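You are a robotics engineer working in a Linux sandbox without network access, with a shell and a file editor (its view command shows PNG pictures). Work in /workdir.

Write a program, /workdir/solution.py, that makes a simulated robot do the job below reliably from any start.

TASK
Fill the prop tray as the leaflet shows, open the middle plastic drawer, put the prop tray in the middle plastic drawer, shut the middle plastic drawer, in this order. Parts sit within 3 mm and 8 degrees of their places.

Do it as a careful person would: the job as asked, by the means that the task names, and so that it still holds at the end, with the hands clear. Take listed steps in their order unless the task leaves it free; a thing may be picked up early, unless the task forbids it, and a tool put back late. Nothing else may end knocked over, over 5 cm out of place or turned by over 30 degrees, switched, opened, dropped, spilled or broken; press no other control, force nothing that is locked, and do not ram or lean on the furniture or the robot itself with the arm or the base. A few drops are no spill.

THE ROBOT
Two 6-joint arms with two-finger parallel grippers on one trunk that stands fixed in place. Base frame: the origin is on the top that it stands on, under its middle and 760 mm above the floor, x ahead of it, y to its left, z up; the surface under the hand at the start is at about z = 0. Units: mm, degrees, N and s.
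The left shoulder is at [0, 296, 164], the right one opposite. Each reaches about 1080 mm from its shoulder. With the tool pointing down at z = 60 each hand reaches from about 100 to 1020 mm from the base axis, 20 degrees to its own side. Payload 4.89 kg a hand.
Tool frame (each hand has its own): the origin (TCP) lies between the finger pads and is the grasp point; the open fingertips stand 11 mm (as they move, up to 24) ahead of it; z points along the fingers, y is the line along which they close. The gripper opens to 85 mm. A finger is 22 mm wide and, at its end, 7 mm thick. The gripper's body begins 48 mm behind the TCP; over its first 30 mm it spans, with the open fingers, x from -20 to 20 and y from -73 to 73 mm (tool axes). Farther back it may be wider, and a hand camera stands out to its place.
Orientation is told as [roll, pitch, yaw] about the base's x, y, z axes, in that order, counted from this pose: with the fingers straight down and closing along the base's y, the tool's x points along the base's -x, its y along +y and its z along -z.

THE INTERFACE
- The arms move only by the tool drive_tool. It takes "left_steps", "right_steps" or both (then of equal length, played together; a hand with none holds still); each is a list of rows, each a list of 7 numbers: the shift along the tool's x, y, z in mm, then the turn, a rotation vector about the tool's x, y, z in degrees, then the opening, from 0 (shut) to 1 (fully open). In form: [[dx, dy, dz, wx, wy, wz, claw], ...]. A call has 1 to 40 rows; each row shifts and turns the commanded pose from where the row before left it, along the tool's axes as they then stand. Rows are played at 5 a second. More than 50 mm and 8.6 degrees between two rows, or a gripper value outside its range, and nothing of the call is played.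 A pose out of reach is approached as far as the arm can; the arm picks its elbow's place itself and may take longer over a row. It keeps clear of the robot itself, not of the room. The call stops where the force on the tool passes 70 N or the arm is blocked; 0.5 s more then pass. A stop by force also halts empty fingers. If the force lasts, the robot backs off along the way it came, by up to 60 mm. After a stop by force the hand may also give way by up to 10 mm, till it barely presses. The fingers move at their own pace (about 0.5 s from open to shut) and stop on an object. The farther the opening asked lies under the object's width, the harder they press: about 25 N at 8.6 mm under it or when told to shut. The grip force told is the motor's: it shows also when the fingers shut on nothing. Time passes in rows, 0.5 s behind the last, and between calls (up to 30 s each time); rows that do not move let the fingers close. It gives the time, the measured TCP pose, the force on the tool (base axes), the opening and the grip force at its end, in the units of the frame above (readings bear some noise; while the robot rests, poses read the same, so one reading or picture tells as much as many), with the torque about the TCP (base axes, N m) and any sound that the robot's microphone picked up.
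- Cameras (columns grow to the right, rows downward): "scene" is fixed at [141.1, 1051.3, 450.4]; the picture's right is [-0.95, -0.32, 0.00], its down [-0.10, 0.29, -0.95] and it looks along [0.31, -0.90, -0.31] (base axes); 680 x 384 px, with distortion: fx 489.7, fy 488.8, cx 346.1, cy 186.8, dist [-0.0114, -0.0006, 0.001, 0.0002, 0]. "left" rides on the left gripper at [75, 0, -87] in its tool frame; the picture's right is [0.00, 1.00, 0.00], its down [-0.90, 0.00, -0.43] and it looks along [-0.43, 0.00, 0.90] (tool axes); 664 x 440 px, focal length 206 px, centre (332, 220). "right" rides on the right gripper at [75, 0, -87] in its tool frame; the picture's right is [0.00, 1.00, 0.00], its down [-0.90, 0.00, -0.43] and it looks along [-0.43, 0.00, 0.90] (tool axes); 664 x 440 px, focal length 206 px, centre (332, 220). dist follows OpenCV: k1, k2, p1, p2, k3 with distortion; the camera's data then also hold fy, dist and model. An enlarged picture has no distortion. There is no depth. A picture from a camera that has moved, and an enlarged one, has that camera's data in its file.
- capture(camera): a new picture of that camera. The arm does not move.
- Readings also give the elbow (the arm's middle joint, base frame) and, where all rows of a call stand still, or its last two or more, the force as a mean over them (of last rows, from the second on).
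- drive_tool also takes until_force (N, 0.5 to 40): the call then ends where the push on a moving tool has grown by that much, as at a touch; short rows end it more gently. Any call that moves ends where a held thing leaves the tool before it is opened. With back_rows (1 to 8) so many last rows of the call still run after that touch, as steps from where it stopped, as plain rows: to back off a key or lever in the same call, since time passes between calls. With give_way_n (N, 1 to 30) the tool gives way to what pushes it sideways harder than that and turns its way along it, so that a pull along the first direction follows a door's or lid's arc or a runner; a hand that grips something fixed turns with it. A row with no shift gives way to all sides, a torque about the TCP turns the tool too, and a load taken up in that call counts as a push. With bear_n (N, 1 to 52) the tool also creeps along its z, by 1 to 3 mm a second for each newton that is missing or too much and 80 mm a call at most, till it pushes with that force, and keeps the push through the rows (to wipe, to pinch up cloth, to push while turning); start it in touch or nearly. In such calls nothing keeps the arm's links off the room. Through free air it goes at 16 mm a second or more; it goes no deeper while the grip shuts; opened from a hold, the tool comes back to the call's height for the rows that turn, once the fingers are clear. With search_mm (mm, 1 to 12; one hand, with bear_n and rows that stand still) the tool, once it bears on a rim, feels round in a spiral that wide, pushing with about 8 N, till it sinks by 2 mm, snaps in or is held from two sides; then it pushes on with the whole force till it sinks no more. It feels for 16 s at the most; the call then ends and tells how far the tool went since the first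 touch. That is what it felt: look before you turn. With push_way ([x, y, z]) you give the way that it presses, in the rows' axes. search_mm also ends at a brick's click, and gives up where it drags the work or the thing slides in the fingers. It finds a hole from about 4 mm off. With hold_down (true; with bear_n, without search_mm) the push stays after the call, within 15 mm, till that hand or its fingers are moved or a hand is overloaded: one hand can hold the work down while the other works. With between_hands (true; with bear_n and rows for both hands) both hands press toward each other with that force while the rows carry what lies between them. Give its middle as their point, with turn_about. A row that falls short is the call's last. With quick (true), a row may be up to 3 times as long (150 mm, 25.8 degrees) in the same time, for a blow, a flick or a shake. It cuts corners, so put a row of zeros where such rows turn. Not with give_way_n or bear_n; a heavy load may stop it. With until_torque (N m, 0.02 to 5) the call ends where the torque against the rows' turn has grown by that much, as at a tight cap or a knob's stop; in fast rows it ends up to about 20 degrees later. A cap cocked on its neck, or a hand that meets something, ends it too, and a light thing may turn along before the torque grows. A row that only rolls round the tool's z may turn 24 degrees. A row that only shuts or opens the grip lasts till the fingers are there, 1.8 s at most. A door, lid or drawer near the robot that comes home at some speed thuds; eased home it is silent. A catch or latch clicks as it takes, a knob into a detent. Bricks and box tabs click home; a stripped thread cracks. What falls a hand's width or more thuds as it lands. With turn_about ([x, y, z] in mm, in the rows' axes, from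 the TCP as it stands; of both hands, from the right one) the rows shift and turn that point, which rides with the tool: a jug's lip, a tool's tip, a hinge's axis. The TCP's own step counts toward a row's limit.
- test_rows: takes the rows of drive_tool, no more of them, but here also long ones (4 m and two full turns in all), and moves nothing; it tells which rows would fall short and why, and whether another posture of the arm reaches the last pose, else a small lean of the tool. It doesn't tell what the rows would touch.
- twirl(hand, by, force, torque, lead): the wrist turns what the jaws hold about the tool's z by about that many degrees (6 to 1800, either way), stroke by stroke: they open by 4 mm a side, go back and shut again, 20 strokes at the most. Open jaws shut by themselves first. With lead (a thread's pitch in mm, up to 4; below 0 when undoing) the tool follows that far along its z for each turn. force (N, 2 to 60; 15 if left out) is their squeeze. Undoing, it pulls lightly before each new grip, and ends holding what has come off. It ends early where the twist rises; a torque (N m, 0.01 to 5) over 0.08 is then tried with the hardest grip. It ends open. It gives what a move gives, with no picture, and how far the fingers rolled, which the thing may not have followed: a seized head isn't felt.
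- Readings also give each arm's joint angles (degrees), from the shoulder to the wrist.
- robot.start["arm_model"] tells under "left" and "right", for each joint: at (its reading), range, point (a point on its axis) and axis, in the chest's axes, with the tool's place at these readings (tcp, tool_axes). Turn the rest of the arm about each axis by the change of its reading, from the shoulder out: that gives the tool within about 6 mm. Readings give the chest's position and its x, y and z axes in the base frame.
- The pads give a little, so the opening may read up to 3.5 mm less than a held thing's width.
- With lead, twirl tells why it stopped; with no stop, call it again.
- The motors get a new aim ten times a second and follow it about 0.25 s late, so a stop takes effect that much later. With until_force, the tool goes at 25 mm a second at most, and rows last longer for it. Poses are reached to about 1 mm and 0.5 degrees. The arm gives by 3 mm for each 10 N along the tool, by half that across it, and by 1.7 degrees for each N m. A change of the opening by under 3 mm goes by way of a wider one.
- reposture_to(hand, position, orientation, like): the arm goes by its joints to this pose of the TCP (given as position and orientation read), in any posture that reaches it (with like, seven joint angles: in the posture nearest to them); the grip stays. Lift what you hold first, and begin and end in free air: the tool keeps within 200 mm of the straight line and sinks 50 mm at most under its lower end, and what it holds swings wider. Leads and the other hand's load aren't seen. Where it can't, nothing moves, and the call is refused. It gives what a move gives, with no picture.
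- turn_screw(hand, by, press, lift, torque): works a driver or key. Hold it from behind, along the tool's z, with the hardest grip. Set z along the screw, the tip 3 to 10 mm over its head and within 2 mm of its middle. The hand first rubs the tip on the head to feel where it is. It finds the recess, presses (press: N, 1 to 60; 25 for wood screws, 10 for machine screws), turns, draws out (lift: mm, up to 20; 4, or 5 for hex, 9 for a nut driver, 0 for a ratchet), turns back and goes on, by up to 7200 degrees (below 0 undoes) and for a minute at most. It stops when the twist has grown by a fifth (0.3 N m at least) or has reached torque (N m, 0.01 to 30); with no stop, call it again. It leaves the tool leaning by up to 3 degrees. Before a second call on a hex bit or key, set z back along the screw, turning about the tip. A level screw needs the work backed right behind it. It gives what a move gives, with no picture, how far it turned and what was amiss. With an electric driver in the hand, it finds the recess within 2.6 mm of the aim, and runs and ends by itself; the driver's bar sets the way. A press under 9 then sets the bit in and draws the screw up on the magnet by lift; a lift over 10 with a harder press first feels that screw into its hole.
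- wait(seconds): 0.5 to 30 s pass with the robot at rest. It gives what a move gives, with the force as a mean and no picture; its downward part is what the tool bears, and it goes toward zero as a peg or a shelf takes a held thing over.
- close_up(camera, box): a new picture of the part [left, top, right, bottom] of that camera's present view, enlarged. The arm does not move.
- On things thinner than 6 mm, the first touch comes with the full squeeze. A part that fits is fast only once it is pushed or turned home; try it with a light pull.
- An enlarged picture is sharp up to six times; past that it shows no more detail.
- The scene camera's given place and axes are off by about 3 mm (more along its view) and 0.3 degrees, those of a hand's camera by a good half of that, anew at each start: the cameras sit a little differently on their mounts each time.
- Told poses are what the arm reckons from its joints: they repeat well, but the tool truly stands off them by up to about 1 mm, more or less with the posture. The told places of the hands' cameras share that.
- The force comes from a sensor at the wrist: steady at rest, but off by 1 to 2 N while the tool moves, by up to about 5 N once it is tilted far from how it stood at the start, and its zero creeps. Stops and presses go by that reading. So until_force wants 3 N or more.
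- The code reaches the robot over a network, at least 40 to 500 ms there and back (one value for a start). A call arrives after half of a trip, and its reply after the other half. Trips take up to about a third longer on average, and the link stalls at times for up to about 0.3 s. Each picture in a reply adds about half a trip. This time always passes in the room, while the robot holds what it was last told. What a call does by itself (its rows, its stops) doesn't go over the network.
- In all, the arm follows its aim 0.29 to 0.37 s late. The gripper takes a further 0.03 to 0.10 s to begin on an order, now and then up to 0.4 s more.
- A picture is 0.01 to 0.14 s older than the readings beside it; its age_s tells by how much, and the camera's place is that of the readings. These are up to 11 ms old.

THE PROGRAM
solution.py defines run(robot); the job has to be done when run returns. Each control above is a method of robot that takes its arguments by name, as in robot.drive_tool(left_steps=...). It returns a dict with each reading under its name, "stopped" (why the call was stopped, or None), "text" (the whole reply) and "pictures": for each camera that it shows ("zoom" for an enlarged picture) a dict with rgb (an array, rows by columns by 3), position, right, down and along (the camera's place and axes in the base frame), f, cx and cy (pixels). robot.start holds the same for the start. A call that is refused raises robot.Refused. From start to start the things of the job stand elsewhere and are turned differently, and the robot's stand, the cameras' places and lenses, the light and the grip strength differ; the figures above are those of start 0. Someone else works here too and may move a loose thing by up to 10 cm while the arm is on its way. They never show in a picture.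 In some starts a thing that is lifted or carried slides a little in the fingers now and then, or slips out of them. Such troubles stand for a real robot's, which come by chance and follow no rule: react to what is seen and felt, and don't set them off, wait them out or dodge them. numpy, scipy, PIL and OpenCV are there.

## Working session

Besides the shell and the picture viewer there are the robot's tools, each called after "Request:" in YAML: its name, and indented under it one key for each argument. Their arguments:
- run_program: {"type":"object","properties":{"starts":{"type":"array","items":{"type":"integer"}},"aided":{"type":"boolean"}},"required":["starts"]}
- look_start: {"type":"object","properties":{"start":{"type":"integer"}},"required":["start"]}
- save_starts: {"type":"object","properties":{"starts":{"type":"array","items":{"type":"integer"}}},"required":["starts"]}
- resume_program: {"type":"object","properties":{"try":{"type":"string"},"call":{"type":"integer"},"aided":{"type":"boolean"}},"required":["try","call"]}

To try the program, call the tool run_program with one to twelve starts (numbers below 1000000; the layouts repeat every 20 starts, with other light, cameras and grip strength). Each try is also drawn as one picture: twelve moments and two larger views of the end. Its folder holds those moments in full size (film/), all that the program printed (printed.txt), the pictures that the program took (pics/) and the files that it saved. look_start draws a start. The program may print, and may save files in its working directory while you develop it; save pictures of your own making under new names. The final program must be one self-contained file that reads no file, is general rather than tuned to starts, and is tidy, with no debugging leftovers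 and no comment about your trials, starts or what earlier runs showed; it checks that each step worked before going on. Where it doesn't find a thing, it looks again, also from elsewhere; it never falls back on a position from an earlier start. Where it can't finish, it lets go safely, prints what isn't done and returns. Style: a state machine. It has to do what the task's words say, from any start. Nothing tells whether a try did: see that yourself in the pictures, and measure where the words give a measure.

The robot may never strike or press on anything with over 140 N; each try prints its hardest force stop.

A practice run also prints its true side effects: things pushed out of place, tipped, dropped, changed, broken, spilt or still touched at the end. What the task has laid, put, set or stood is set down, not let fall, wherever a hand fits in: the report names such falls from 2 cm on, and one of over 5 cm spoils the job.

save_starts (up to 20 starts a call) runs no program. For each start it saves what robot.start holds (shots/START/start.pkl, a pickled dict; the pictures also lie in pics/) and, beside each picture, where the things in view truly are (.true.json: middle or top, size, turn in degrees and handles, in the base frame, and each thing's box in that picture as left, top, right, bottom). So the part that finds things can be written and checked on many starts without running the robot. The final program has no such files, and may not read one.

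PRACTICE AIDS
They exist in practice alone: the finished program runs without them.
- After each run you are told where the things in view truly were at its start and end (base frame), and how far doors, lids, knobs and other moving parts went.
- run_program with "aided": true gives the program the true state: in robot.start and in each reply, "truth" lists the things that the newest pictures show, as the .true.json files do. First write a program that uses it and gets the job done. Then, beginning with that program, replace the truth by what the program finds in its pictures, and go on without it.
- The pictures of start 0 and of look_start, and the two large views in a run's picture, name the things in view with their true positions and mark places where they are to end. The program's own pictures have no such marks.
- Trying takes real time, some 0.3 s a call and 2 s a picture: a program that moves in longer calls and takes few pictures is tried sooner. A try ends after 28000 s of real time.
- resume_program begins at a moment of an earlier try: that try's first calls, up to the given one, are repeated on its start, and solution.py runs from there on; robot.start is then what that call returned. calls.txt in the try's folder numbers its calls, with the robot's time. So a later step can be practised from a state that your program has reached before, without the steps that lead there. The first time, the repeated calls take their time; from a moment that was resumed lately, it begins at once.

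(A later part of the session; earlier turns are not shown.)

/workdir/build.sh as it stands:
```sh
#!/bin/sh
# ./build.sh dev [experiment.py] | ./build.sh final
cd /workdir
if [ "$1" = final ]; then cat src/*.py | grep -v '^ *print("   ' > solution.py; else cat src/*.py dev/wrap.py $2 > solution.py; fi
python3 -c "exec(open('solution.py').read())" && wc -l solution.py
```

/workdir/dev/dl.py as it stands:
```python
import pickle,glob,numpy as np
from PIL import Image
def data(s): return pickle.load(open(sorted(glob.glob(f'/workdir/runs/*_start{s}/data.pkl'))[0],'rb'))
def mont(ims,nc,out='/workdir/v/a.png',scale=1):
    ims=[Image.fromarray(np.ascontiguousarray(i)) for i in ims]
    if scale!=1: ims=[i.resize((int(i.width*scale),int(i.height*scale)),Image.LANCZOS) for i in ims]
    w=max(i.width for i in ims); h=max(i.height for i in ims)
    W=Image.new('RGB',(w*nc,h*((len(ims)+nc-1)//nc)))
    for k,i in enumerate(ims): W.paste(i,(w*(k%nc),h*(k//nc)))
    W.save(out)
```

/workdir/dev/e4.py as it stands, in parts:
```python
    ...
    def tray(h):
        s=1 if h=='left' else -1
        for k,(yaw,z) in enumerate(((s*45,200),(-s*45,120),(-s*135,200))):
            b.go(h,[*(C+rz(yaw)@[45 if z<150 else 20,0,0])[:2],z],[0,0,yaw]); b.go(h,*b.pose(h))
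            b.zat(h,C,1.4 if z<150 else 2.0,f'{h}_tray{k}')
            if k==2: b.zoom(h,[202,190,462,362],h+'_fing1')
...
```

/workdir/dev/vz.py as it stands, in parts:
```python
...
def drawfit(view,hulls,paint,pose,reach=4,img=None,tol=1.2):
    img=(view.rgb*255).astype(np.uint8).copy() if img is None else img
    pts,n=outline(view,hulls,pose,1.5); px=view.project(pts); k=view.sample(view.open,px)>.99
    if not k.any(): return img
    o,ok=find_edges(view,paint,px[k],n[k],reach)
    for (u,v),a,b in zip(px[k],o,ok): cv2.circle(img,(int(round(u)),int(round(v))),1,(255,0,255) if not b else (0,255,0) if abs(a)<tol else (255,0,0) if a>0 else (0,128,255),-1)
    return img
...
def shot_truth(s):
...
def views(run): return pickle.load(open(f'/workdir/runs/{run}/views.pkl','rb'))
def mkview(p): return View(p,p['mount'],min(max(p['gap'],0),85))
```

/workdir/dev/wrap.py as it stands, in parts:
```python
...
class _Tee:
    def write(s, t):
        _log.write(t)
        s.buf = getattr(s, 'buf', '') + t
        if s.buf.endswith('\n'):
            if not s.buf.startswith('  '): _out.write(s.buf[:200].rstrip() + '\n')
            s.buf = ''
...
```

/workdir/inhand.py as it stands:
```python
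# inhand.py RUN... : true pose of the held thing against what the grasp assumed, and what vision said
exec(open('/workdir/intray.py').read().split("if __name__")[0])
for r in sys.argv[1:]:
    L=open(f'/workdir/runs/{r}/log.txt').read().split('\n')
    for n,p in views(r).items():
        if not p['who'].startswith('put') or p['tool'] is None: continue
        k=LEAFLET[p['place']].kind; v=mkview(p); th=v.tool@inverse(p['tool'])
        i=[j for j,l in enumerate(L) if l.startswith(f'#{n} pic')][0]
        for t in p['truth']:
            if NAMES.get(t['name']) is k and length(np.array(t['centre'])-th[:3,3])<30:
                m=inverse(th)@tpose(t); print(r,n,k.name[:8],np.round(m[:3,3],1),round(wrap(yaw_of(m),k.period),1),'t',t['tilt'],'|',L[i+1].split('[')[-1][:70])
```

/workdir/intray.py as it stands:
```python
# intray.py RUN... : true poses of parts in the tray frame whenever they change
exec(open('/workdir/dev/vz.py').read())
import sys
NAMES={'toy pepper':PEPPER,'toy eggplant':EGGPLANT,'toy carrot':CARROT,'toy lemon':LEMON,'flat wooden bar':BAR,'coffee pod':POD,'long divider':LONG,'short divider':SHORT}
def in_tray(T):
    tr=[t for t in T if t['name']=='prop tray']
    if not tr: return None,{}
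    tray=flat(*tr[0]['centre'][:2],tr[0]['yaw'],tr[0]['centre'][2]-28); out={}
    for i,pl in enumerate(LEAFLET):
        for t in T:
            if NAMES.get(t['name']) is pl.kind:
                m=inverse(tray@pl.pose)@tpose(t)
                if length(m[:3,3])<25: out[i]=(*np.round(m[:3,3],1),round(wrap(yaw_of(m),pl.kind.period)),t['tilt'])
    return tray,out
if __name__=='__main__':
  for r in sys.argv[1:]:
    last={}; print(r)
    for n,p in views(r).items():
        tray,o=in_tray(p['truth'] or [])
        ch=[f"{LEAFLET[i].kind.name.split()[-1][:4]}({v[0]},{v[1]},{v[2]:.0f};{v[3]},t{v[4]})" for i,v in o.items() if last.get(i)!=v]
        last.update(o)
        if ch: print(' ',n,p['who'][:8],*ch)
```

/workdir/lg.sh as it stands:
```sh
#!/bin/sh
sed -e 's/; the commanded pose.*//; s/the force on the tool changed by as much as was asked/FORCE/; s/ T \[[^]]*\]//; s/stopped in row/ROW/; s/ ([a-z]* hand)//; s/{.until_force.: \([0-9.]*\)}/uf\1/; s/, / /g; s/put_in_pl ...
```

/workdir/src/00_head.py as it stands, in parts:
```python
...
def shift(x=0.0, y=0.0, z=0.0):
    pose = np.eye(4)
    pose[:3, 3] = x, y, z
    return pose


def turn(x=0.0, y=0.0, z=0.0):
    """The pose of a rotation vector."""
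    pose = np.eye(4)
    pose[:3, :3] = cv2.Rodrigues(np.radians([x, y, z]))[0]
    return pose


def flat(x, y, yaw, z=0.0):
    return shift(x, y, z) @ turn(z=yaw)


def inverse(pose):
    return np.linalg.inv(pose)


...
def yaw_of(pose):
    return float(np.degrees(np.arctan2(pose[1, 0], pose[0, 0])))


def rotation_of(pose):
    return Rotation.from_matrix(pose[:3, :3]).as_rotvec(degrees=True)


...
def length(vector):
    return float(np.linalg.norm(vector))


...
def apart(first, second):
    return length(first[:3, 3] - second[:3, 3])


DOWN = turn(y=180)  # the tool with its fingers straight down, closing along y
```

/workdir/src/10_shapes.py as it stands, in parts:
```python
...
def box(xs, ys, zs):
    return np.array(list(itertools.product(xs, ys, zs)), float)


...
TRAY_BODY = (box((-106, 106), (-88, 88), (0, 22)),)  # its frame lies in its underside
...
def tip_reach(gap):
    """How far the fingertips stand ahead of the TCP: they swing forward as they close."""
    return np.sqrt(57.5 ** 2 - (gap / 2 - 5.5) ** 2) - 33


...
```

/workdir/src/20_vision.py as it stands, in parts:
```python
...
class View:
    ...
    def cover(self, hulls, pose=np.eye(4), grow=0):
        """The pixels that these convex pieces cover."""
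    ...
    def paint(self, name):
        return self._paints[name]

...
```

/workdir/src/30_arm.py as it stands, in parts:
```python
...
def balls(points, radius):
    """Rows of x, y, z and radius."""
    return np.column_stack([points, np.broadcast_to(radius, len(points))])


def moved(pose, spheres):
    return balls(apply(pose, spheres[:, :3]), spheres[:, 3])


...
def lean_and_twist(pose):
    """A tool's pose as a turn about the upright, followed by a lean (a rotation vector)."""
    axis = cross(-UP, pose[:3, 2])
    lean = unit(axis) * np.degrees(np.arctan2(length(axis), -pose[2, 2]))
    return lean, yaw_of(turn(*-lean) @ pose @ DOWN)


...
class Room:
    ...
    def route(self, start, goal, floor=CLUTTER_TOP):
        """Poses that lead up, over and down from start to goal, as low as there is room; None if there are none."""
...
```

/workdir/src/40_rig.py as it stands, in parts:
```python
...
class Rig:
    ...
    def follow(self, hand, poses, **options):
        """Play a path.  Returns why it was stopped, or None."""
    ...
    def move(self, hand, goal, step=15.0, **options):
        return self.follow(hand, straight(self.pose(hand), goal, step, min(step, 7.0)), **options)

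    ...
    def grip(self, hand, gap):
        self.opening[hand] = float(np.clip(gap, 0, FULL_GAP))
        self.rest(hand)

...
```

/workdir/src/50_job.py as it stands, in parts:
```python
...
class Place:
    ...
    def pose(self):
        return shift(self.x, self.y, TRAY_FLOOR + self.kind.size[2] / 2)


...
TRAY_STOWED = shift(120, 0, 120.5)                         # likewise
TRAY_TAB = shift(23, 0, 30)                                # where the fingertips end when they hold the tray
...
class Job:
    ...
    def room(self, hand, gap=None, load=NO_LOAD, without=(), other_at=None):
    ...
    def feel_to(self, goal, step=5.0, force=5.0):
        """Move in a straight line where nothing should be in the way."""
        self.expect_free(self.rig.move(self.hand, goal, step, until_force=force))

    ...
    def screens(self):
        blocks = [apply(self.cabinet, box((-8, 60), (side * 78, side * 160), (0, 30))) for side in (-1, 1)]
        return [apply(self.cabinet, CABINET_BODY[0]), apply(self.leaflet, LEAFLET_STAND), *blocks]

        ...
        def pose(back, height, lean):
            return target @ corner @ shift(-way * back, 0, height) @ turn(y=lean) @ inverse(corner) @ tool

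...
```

View /workdir/v/a.png

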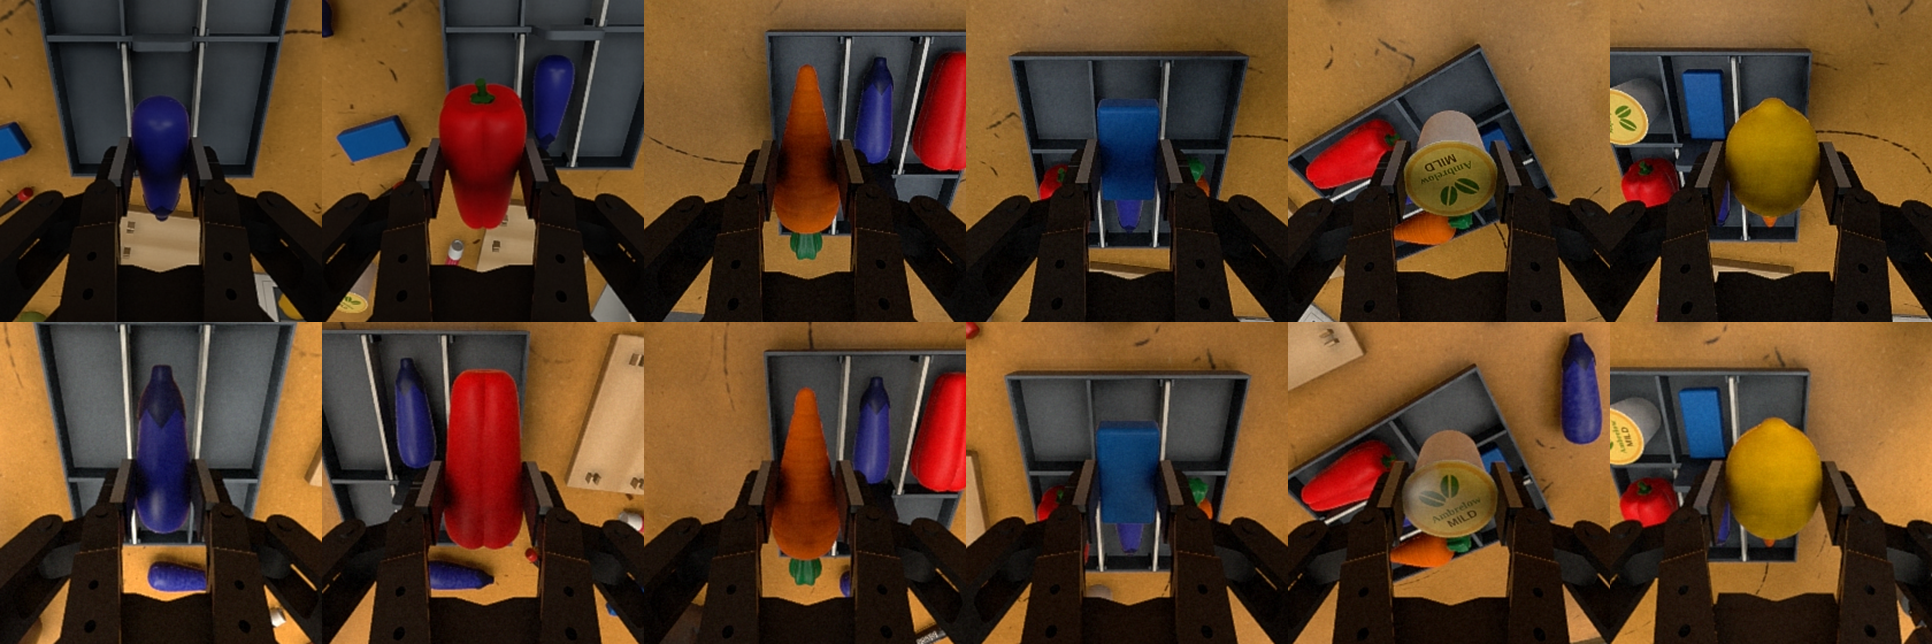

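```bash
cd /workdir && cat > trayerr.py <<'E'
exec(open('/workdir/intray.py').read().split("if __name__")[0])
for r in sys.argv[1:]:
    P=views(r); N=list(P); tray=None; out=[]
    for n,m in zip(N,N[1:]):
        p=P[n]; t,_=in_tray(p['truth'] or []); tray=tray if t is None else t
        if p['tray'] is not None and not np.allclose(p['tray'],P[m]['tray']):
            e=inverse(tray)@P[m]['tray']; out.append(f"{n}{p['who'][0]}{p['hand'][0].upper()}({e[0,3]:.1f},{e[1,3]:.1f},{yaw_of(e):.1f})")
    print(r,*out)
E
python3 trayerr.py 008_start{1,3,6,10}; ./lg.sh 008_start3 | grep -A9 "^#143"
```

```text
008_start1 23pR(0.1,0.0,0.2) 36iR(-0.1,0.2,0.2) 45pR(-2.1,0.0,0.2) 58iR(0.0,-0.3,0.1) 67pR(-0.9,-0.7,0.1) 80iR(0.4,-0.6,0.0) 90pL(-0.3,1.1,-0.0) 99iL(-0.4,1.9,-0.4) 124pR(0.5,0.6,-0.3) 133iR(0.5,-0.2,-0.3) 142pR(1.7,-0.2,-0.1) 151iR(0.4,-0.4,-0.4) 160pR(-2.0,-1.8,0.8) 169iR(0.3,-0.4,-0.3) 178pR(0.1,-3.6,-0.7) 191sR(0.2,-0.2,-0.3) 195iR(0.3,-0.2,-0.3) 205pL(-1.0,-1.1,-0.4) 214iL(-0.1,-1.2,-0.3) 228sR(0.3,-0.2,-0.4) 234sR(0.6,24.3,-0.1)
008_start3 23pR(-0.4,0.2,-0.7) 36iR(-0.6,0.8,-0.3) 45pR(-1.7,0.7,-0.4) 58iR(-0.4,0.3,-0.4) 67pR(-0.9,0.6,-0.5) 80iR(0.2,0.4,-0.3) 89pR(0.1,0.6,-0.3) 98iR(0.3,0.7,-0.3) 107pR(0.4,1.0,-0.4) 116iR(0.5,0.7,-0.3) 126pL(1.9,-0.6,-0.1) 135iL(0.5,-0.3,0.1) 144pL(-5.0,-0.2,0.0) 153iL(-1.6,0.7,0.4) 162pL(-1.1,-1.1,0.4) 171iL(-1.4,-0.1,0.4) 180pL(-4.6,0.1,0.4) 189iL(-1.5,0.5,0.4)
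008_start6 23pR(-0.8,0.5,0.0) 36iR(0.7,0.0,0.2) 45pR(1.5,-0.1,0.4) 58iR(0.8,-0.6,0.3) 67pR(-3.0,-0.9,0.3) 80iR(1.4,0.2,0.1) 90pL(0.6,1.0,0.0) 99iL(0.1,1.0,-0.1) 124pR(0.4,1.4,-0.0) 133iR(0.6,0.9,0.0) 152sR(-0.2,1.1,-0.1) 156iR(0.2,0.6,-0.0) 165pR(1.4,-0.7,0.2) 174iR(0.8,-0.2,-0.0) 193sR(-0.7,1.2,-0.1) 197iL(0.1,0.5,-0.0) 206pL(-3.5,0.2,-0.1) 215iL(0.2,0.1,-0.0) 225pR(0.1,0.4,0.0) 234iR(-0.0,0.3,0.0) 243pR(-1.4,-1.6,0.7) 252iR(0.6,-0.3,0.0) 269sR(-0.7,1.2,0.0) 287sR(-0.8,0.9,-0.0) 305sR(-0.9,1.0,-0.1) 323sR(-0.5,1.1,-0.1)
008_start10 23pR(0.7,0.4,-0.3) 36iR(-0.7,-0.4,-0.3) 45pR(0.1,-0.3,-0.2) 58iR(-0.7,0.2,-0.3) 67pR(-1.0,0.3,-0.4) 80iR(0.2,0.3,0.2) 89pR(0.2,0.1,0.2) 98iR(-0.4,0.4,0.0) 107pR(-0.2,0.5,0.1) 116iR(-0.5,0.5,0.1) 125pR(1.2,-0.0,0.2) 134iR(-0.2,0.2,0.1) 143pR(-0.1,0.4,0.1) 152iR(-0.2,0.0,-0.0) 161pR(-0.0,0.2,-0.0) 170iR(-0.3,-0.0,0.0) 179pR(0.2,0.2,-0.0) 188iR(-0.2,-0.0,0.0) 202sR(0.1,0.5,0.1) 208sR(-0.9,25.7,-0.1)
#143 259.3 put l n13  [225.4 -47.5 106.9] [-0.3 0.0 8.0] F [0.1 0.2 -0.2] gap 32.1 44.4 
#144 pic put ('flat wooden bar' [226.0 -48.0 82.0] -172.0 0)
   held wooden bar [ 0.57  0.22 -0.64 -0.01  0.17  1.03  0.88  0.36]
#145 260.9 put/set_down/come_down/feel_to l n3 uf5.0 [230.9 -47.6 97.0] [-0.3 0.0 8.5] F [-0.1 0.0 -0.1] gap 32.1 44.9 
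#146 262.9 put/set_down/come_down/feel_to l n6 uf5.0 [230.0 -46.9 67.1] [0.1 -0.3 8.0] F [-0.1 -0.5 0.2] gap 32.1 44.8 
#147 264.5 put/set_down/come_down/feel_to l n4 uf5.0 [230.6 -47.6 50.9] [-0.6 -0.2 8.0] F [-0.2 0.3 0.2] gap 32.1 44.4 
#148 266.9 put/set_down l n8 uf3 [230.6 -46.6 41.5] [-0.3 0.0 8.3] F [-0.6 -0.3 2.5] gap 32.1 44.4 
   set [0.13 0.62 0.18]
#149 268.0 put/set_down/let_go/grip l n2  [230.7 -46.8 41.4] [-0.2 0.0 8.3] F [-0.4 0.0 3.2] gap 35.6 0.6 
#150 270.4 put/set_down/let_go l n8  [230.8 -46.5 90.8] [-0.3 0.0 8.4] F [0.0 0.1 -0.5] gap 35.6 0.1 
```

```bash
cd /workdir && cat > dev/t23.py <<'E'
exec(open('/workdir/intray.py').read().split("if __name__")[0])
ims=[]
for r,n in (('008_start3',144),('008_start3',180),('008_start6',67),('008_start6',206),('008_start1',178),('008_start1',45)):
    P=views(r); N=list(P); p=P[n]; v=mkview(p); t=P[N[N.index(n)+1]]['tray']
    print(p['age_s'] if 'age_s' in p else p.keys())
    im=drawfit(v,TRAY_BODY,'slate',t); ims.append(im[40:380,160:500])
    ims.append(np.repeat(v.paint('slate')[...,None]*np.uint8(255),3,2)[40:380,160:500])
mont(ims,4,scale=1.45)
E
python3 dev/t23.py
```

```text
0.026
0.047
0.096
0.087
0.032
0.024
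```

View /workdir/v/a.png

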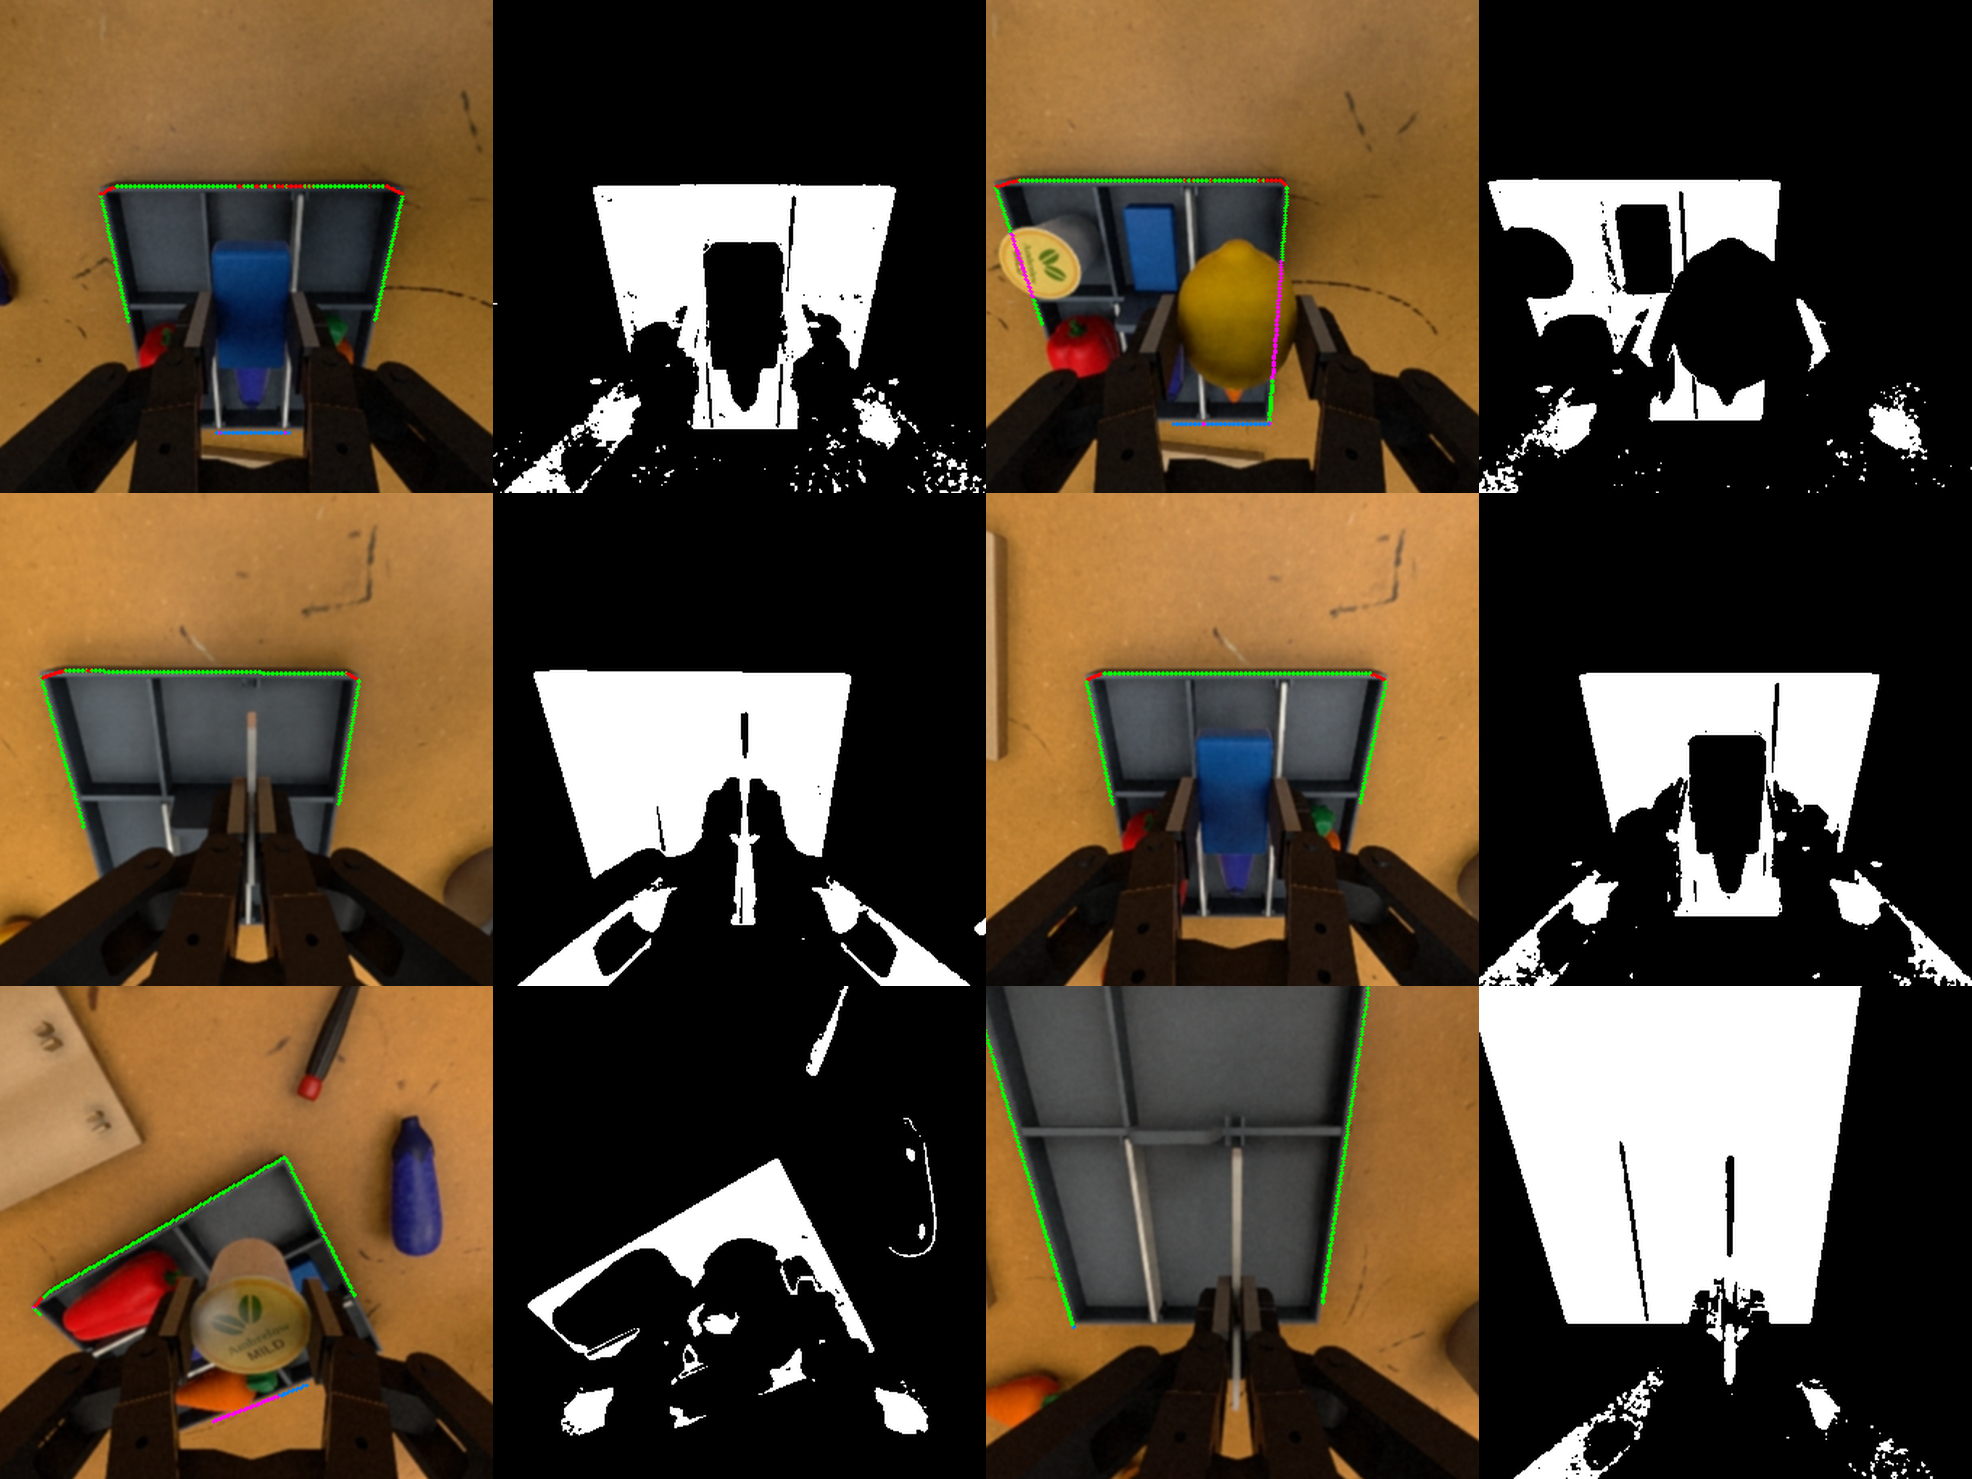

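```bash
cd /workdir
python3 trayerr.py 008_start5 | cut -c1-200; sed -n 198,210p runs/008_start10/calls.txt | cut -c1-120
cat > dev/e10.py <<'E'
def _state(job,tag):
    T=job.rig.robot.capture(camera='right')['truth']
    tr=[t for t in T if t['name']=='prop tray'][0]; tray=flat(*tr['centre'][:2],tr['yaw'],tr['centre'][2]-28)
    o=[]
    for t in T:
        m=inverse(tray)@flat(*t['centre'][:2],t.get('yaw',0),t['centre'][2])
        if abs(m[0,3])<106 and abs(m[1,3])<88 and abs(m[2,3])<50 and 'divider' not in t['name'] and 'tray' not in t['name']: o.append(f"{t['name'].split()[-1][:4]}({m[0,3]:.0f},{m[1,3]:.0f};{yaw_of(m):.0f},t{t.get('tilt')})")
    print(tag,tr['centre'],tr['yaw'],tr['tilt'],*o); return tray
def experiment(job):
    rig=job.rig; hand='right'; job.hand=hand
    job.tray=_state(job,'start'); job.cabinet=flat(694,-344,-53.6); job.drawer_out=210; job.leaflet=flat(2000,0,0)
    tool = TRAY_TAB @ turn(z=90) @ DOWN @ shift(z=-tip_reach(6))
    rig.opening[hand]=20; rig.move(hand, shift(z=40) @ job.tray @ tool, 6); job.feel_to(job.tray@tool); _state(job,'down')
    rig.grip(hand,0); _state(job,'grip')
    rig.move(hand, shift(z=20) @ rig.pose(hand), 4); _state(job,'lift')
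    drawer = job.cabinet @ shift(-210)
    body = balls(box(np.linspace(-92, 92, 7), np.linspace(-74, 74, 6), (15, 40)), 15)
    end = drawer @ TRAY_STOWED @ turn(z=-90)
    path=job.room(hand,load=moved(inverse(tool), body)).route(rig.pose(hand),shift(*-25 * drawer[:2, 0], 85) @ end @ tool)
    print('  ',[(*np.round(p[:3,3]).astype(int).tolist(),round(lean_and_twist(p)[1])) for p in path])
    rig.follow(hand,path); _state(job,'route')
E
./build.sh dev dev/e10.py
```

```text
008_start5 23pR(-0.4,0.8,0.1) 41sR(-0.7,2.1,0.3) 45iR(-0.8,1.3,0.1) 54pR(-0.5,0.4,0.1) 67iR(-1.2,0.8,0.2) 76pR(-2.8,-0.7,1.3) 89iR(-0.4,0.8,-0.2) 98pR(-0.5,0.7,-0.3) 107iR(-0.6,0.9,-0.2) 123sR(0.2,2.3
198 369.2 s drive_tool
199 372.0 s drive_tool
200 372.1 s capture
201 379.2 s drive_tool
202 379.3 s capture
203 381.4 s drive_tool
204 384.0 s drive_tool
205 385.4 s drive_tool
206 387.2 s drive_tool
207 395.4 s drive_tool
208 395.5 s capture
209 397.6 s drive_tool
210 400.9 s drive_tool
1353 solution.py
```

Request:
resume_program:
  try: "008_start10"
  call: 202
  aided: true

```text
start 10: the program ran to its end; ended at 380 s after 1 calls; force stops 0; side effects: none; picture: runs/009_start10/film.png
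truly, at the start (base frame, mm): prop tray middle [302.0, -11.0, 28.0], turned 80.0 degrees; long divider middle [450.0, 14.0, 22.0], turned -88.0 degrees; long divider middle [495.0, 15.0, 22.0], turned -88.0 degrees; short divider middle [540.0, 16.0, 22.0], turned -88.0 degrees; toy carrot middle [378.0, -548.0, 20.0], turned 7.0 degrees; toy eggplant middle [377.0, -227.0, 16.0], turned 148.0 degrees; toy pepper middle [606.0, -292.0, 22.0], turned -115.0 degrees; toy lemon middle [511.0, -558.0, 25.0], turned -157.0 degrees; flat wooden bar middle [704.0, -5.0, 8.0], turned -13.0 degrees; coffee pod middle [468.0, -428.0, 22.0], turned 100.0 degrees; toy carrot middle [388.0, 189.0, 20.0], turned 101.0 degrees; toy eggplant middle [489.0, 183.0, 16.0], turned 18.0 degrees; toy lemon middle [278.0, 196.0, 25.0], turned 99.0 degrees; coffee pod middle [300.0, 378.0, 22.0], turned -159.0 degrees; middle plastic drawer middle [795.0, -481.0, 136.0], slid to 0.0 (shut 0.0, open 210.0); middle plastic drawer inside top [767.0, -442.0, 122.0], turned -144.0 degrees
truly, at the end (base frame, mm): prop tray middle [302.0, -16.0, 28.0], turned 79.0 degrees; long divider middle [323.0, -61.0, 14.0], turned -101.0 degrees; long divider middle [267.0, -50.0, 14.0], turned -101.0 degrees; short divider middle [342.0, 42.0, 14.0], turned -101.0 degrees; toy eggplant middle [295.0, -58.0, 20.0], turned 80.0 degrees; toy pepper middle [238.0, -46.0, 26.0], turned 79.0 degrees; toy lemon middle [511.0, -558.0, 25.0], turned -157.0 degrees; flat wooden bar middle [315.0, 48.0, 12.0], turned -101.0 degrees; coffee pod middle [257.0, 56.0, 26.0], turned 40.0 degrees; toy carrot middle [352.0, -66.0, 24.0], turned 80.0 degrees; toy eggplant middle [489.0, 183.0, 16.0], turned 18.0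 degrees; toy lemon middle [371.0, 36.0, 29.0], turned 79.0 degrees; coffee pod middle [300.0, 378.0, 22.0], turned -159.0 degrees; middle plastic drawer middle [669.0, -308.0, 136.0], slid to 210.0 (shut 0.0, open 210.0); middle plastic drawer inside top [641.0, -269.0, 122.0], turned -144.0 degrees; divider holder middle [495.0, 15.0, 11.0], turned -89.0 degrees
truly, parts that move: middle plastic drawer slides from 0 (shut) to 210 (open) mm: 0 at the start, 0 to 210 on the way, 210 at the end
Traceback (most recent call last):
  File "solution.py", line 1328, in run
    globals().get('experiment', Job.run)(spy.job)
    ~~~~~~~~~~~~~~~~~~~~~~~~~~~~~~~~~~~~^^^^^^^^^
  File "solution.py", line 1343, in experiment
    job.tray=_state(job,'start'); job.cabinet=flat(694,-344,-53.6); job.drawer_out=210; job.leaflet=flat(2000,0,0)
             ~~~~~~^^^^^^^^^^^^^
  File "solution.py", line 1338, in _state
    m=inverse(tray)@flat(*t['centre'][:2],t.get('yaw',0),t['centre'][2])
                          ~^^^^^^^^^^
KeyError: 'centre'
```

```bash
cd /workdir && sed -i "s/    for t in T:$/    for t in [t for t in T if 'centre' in t]:/" dev/e10.py && ./build.sh dev dev/e10.py
```

```text
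1353 solution.py
```

Request:
resume_program:
  try: "008_start10"
  call: 202
  aided: true

```text
start 10: the program ran to its end; ended at 396 s after 10 calls; force stops 0; side effects: prop tray is still touched; picture: runs/010_start10/film.png
truly, at the start (base frame, mm): prop tray middle [302.0, -11.0, 28.0], turned 80.0 degrees; long divider middle [450.0, 14.0, 22.0], turned -88.0 degrees; long divider middle [495.0, 15.0, 22.0], turned -88.0 degrees; short divider middle [540.0, 16.0, 22.0], turned -88.0 degrees; toy carrot middle [378.0, -548.0, 20.0], turned 7.0 degrees; toy eggplant middle [377.0, -227.0, 16.0], turned 148.0 degrees; toy pepper middle [606.0, -292.0, 22.0], turned -115.0 degrees; toy lemon middle [511.0, -558.0, 25.0], turned -157.0 degrees; flat wooden bar middle [704.0, -5.0, 8.0], turned -13.0 degrees; coffee pod middle [468.0, -428.0, 22.0], turned 100.0 degrees; toy carrot middle [388.0, 189.0, 20.0], turned 101.0 degrees; toy eggplant middle [489.0, 183.0, 16.0], turned 18.0 degrees; toy lemon middle [278.0, 196.0, 25.0], turned 99.0 degrees; coffee pod middle [300.0, 378.0, 22.0], turned -159.0 degrees; middle plastic drawer middle [795.0, -481.0, 136.0], slid to 0.0 (shut 0.0, open 210.0); middle plastic drawer inside top [767.0, -442.0, 122.0], turned -144.0 degrees
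truly, at the end (base frame, mm): prop tray middle [625.0, -253.0, 235.0], turned -143.0 degrees; long divider middle [641.0, -205.0, 220.0], turned 37.0 degrees; long divider middle [675.0, -251.0, 220.0], turned 37.0 degrees; short divider middle [557.0, -268.0, 221.0], turned 37.0 degrees; toy carrot middle [378.0, -548.0, 20.0], turned 7.0 degrees; toy eggplant middle [658.0, -227.0, 226.0], turned -142.0 degrees; toy pepper middle [694.0, -267.0, 233.0], turned -140.0 degrees; toy lemon middle [511.0, -558.0, 25.0], turned -157.0 degrees; flat wooden bar middle [571.0, -292.0, 219.0], turned 37.0 degrees; coffee pod middle [612.0, -336.0, 234.0], turned 179.0 degrees; toy carrot middle [619.0, -182.0, 230.0], turned -138.0 degrees; toy eggplant middle [489.0, 183.0, 16.0], turned 18.0 degrees; toy lemon middle [538.0, -245.0, 236.0], turned -144.0 degrees; coffee pod middle [300.0, 378.0, 22.0], turned -159.0 degrees; middle plastic drawer middle [669.0, -308.0, 136.0], slid to 210.0 (shut 0.0, open 210.0); middle plastic drawer inside top [641.0, -269.0, 122.0], turned -144.0 degrees
truly, parts that move: middle plastic drawer slides from 0 (shut) to 210 (open) mm: 0 at the start, 0 to 210 on the way, 210 at the end
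start [302.0, -16.0, 28.0] 79.0 0 eggp(-43,-1;1,t0) pepp(-42,57;0,t0) bar(65,-1;-180,t0) pod(62,58;-39,t0) carr(-40,-59;1,t0) lemo(64,-58;0,t0)
down [302.0, -16.0, 28.0] 79.0 0 eggp(-43,-1;1,t0) pepp(-42,57;0,t0) bar(65,-1;-180,t0) pod(62,58;-39,t0) carr(-40,-59;1,t0) lemo(64,-58;0,t0)
grip [302.0, -17.0, 28.0] 79.0 0 eggp(-42,-1;2,t0) pepp(-42,57;0,t0) bar(65,-1;-180,t0) pod(63,58;-39,t0) carr(-39,-58;1,t0) lemo(65,-57;0,t0)
lift [302.0, -17.0, 48.0] 79.0 0 eggp(-42,-1;2,t0) pepp(-42,57;0,t0) bar(66,-0;-180,t0) pod(63,57;-39,t0) carr(-39,-58;1,t0) lemo(65,-58;0,t0)
route [625.0, -253.0, 235.0] -143.0 1 eggp(-42,-1;1,t1) pepp(-46,54;3,t1) bar(67,-1;-180,t1) pod(60,58;-38,t1) carr(-38,-60;5,t1) lemo(64,-58;-1,t2)
```

```bash
cd /workdir && grep "^   \[" runs/010_start10/log.txt | sed 's/, /,/g'; python3 - <<'E'
s=open('/workdir/dev/e10.py').read()
s=s.replace("    rig.follow(hand,path); _state(job,'route')\n","""    rig.follow(hand,gently([rig.pose(hand)]+path[:12]))
    _state(job,'route a')
    rig.follow(hand,gently([rig.pose(hand)]+path[12:24]))
    _state(job,'route b')
    rig.follow(hand,gently([rig.pose(hand)]+path[24:]))
    _state(job,'route c')
def gently(poses,step=12,angle=3):
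    costs=[max(apart(a,b)/step,length(rotation_of(inverse(a)@b))/angle,1e-6) for a,b in zip(poses,poses[1:])]
    ends=np.r_[0,np.cumsum(costs)]; count=int(ends[-1])+4
    paces=np.minimum(1,np.minimum(np.arange(count)+1,count-np.arange(count))/4)
    out=[]
    for t in np.interp(np.cumsum(paces)/paces.sum()*ends[-1],ends,range(len(poses))):
        i=min(int(t),len(poses)-2); a,b=poses[i:i+2]; t-=i
        out.append(shift(*(b-a)[:3,3]*t)@a@turn(*rotation_of(inverse(a)@b)*t))
    return out
""")
open('/workdir/dev/e10.py','w').write(s)
E
./build.sh dev dev/e10.py
```

```text
   [(307,6,101,169),(307,6,128,169),(307,6,155,169),(307,6,182,169),(307,6,209,169),(307,6,236,169),(307,6,263,169),(313,4,263,165),(326,-1,263,157),(339,-6,263,149),(352,-12,263,141),(365,-18,263,133),(378,-24,263,126),(390,-31,263,118),(402,-38,263,110),(415,-46,263,102),(427,-54,263,94),(439,-62,263,86),(450,-71,263,78),(462,-80,263,70),(473,-90,263,62),(484,-99,263,54),(495,-110,263,46),(506,-120,263,38),(516,-131,263,30),(526,-142,263,22),(536,-154,263,14),(546,-166,263,6),(555,-178,263,-2),(564,-191,262,-10),(573,-204,262,-18),(581,-217,262,-26),(589,-230,262,-34),(597,-244,262,-42),(604,-258,262,-50),(607,-265,262,-54),(607,-265,260,-54)]
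1367 solution.py
```

Request:
resume_program:
  try: "008_start10"
  call: 202
  aided: true

```text
start 10: the program ran to its end; ended at 411 s after 14 calls; force stops 0; side effects: prop tray is still touched; picture: runs/011_start10/film.png
truly, at the start (base frame, mm): prop tray middle [302.0, -11.0, 28.0], turned 80.0 degrees; long divider middle [450.0, 14.0, 22.0], turned -88.0 degrees; long divider middle [495.0, 15.0, 22.0], turned -88.0 degrees; short divider middle [540.0, 16.0, 22.0], turned -88.0 degrees; toy carrot middle [378.0, -548.0, 20.0], turned 7.0 degrees; toy eggplant middle [377.0, -227.0, 16.0], turned 148.0 degrees; toy pepper middle [606.0, -292.0, 22.0], turned -115.0 degrees; toy lemon middle [511.0, -558.0, 25.0], turned -157.0 degrees; flat wooden bar middle [704.0, -5.0, 8.0], turned -13.0 degrees; coffee pod middle [468.0, -428.0, 22.0], turned 100.0 degrees; toy carrot middle [388.0, 189.0, 20.0], turned 101.0 degrees; toy eggplant middle [489.0, 183.0, 16.0], turned 18.0 degrees; toy lemon middle [278.0, 196.0, 25.0], turned 99.0 degrees; coffee pod middle [300.0, 378.0, 22.0], turned -159.0 degrees; middle plastic drawer middle [795.0, -481.0, 136.0], slid to 0.0 (shut 0.0, open 210.0); middle plastic drawer inside top [767.0, -442.0, 122.0], turned -144.0 degrees
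truly, at the end (base frame, mm): prop tray middle [625.0, -252.0, 232.0], turned -143.0 degrees; long divider middle [642.0, -204.0, 217.0], turned 37.0 degrees; long divider middle [676.0, -250.0, 217.0], turned 36.0 degrees; short divider middle [558.0, -267.0, 219.0], turned 37.0 degrees; toy carrot middle [378.0, -548.0, 20.0], turned 7.0 degrees; toy eggplant middle [659.0, -226.0, 223.0], turned -142.0 degrees; toy pepper middle [693.0, -273.0, 230.0], turned -144.0 degrees; toy lemon middle [511.0, -558.0, 25.0], turned -157.0 degrees; flat wooden bar middle [572.0, -291.0, 216.0], turned 36.0 degrees; coffee pod middle [609.0, -336.0, 231.0], turned 177.0 degrees; toy carrot middle [623.0, -182.0, 227.0], turned -143.0 degrees; toy eggplant middle [489.0, 183.0, 16.0], turned 18.0 degrees; toy lemon middle [539.0, -244.0, 234.0], turned -144.0 degrees; coffee pod middle [300.0, 378.0, 22.0], turned -159.0 degrees; middle plastic drawer middle [669.0, -308.0, 136.0], slid to 210.0 (shut 0.0, open 210.0); middle plastic drawer inside top [641.0, -269.0, 122.0], turned -144.0 degrees
truly, parts that move: middle plastic drawer slides from 0 (shut) to 210 (open) mm: 0 at the start, 0 to 210 on the way, 210 at the end
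start [302.0, -16.0, 28.0] 79.0 0 eggp(-43,-1;1,t0) pepp(-42,57;0,t0) bar(65,-1;-180,t0) pod(62,58;-39,t0) carr(-40,-59;1,t0) lemo(64,-58;0,t0)
down [302.0, -16.0, 28.0] 79.0 0 eggp(-43,-1;1,t0) pepp(-42,57;0,t0) bar(65,-1;-180,t0) pod(62,58;-39,t0) carr(-40,-59;1,t0) lemo(64,-58;0,t0)
grip [302.0, -17.0, 28.0] 79.0 0 eggp(-43,-1;2,t0) pepp(-42,57;0,t0) bar(65,-1;-180,t0) pod(63,58;-39,t0) carr(-39,-58;1,t0) lemo(65,-57;0,t0)
lift [302.0, -17.0, 47.0] 79.0 0 eggp(-43,-1;2,t0) pepp(-42,57;0,t0) bar(65,-1;-180,t0) pod(63,58;-39,t0) carr(-39,-58;1,t0) lemo(65,-57;0,t0)
route a [348.0, -34.0, 237.0] 43.0 0 eggp(-42,-1;2,t0) pepp(-42,58;-0,t0) bar(66,0;-180,t0) pod(63,57;-39,t0) carr(-39,-58;1,t0) lemo(66,-57;-0,t0)
route b [492.0, -103.0, 236.0] -52.0 1 eggp(-43,-1;1,t1) pepp(-43,57;-1,t1) bar(65,0;180,t1) pod(63,58;-39,t1) carr(-40,-58;1,t1) lemo(64,-58;0,t1)
route c [625.0, -252.0, 232.0] -143.0 1 eggp(-43,-0;1,t1) pepp(-42,58;-1,t1) bar(65,-2;179,t1) pod(63,57;-40,t1) carr(-41,-57;-0,t1) lemo(64,-58;-1,t1)
```

```bash
cd /workdir; ./lg.sh 008_start5 200 | grep -B2 "^PICK" | head -9; ./lg.sh 008_start7 200 | grep -B2 "^PICK" | head -4; python3 - <<'E'
exec(open('/workdir/dev/vz.py').read())
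P=views('008_start5'); ims=[]
N=[n for n in P if 'sight' in P[n]['who'] and P[n]['place']==4][:1]
for n in N:
    p=P[n]; v=mkview(p); J=Job.__new__(Job); J.cabinet=p['cabinet']; J.leaflet=p['leaflet']
    im=(v.rgb*255).astype(np.uint8); ims.append(im.copy()); im[v.cover(J.screens(),grow=1)]//=2; im[v.paint('red')]=(255,0,255); ims.append(im)
    print([t for t in shot_truth(5) if 'pepper' in t['name']])
P=views('008_start7'); ims.append([np.array(p['rgb']).astype(np.uint8) for p in P.values() if p['who']=='survey' and p['f']<210][0])
mont(ims,3)
E
```

```text
#110 204.9 pick/bring/travel r n5  [590.7 -220.3 99.9] [0.4 -50.0 -95.3] F [-2.8 0.1 0.4] gap 85.2 0.1 
#111 pic pick/sight
PICK: the pepper is not where it was
--
#130 242.6 pick/bring/travel r n5  [591.4 -220.3 100.2] [0.0 -49.8 -95.1] F [-2.3 -0.2 0.7] gap 85.2 0.1 
#131 pic pick/sight
PICK: the pepper is not where it was
--
#150 280.1 pick/bring/travel r n5  [590.4 -220.1 99.9] [-0.6 -50.0 -94.8] F [-2.8 0.3 0.5] gap 85.2 0.0 
   sits pepper [-0.    0.65  1.    0.9 ]
#117 214.8 pick/bring/park/travel r n19  [399.7 -379.4 399.7] [0.2 0.0 0.0] F [-0.3 0.3 -0.5] gap 85.1 0.1 
PICK: no way for the left hand
--
[{'name': 'toy pepper', 'centre': [584.0, -317.0, 22.0], 'size': [102.0, 45.0, 45.0], 'yaw': -93.0, 'tilt': 0, 'foot_top_z': [0.0, 45.0]}]
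```

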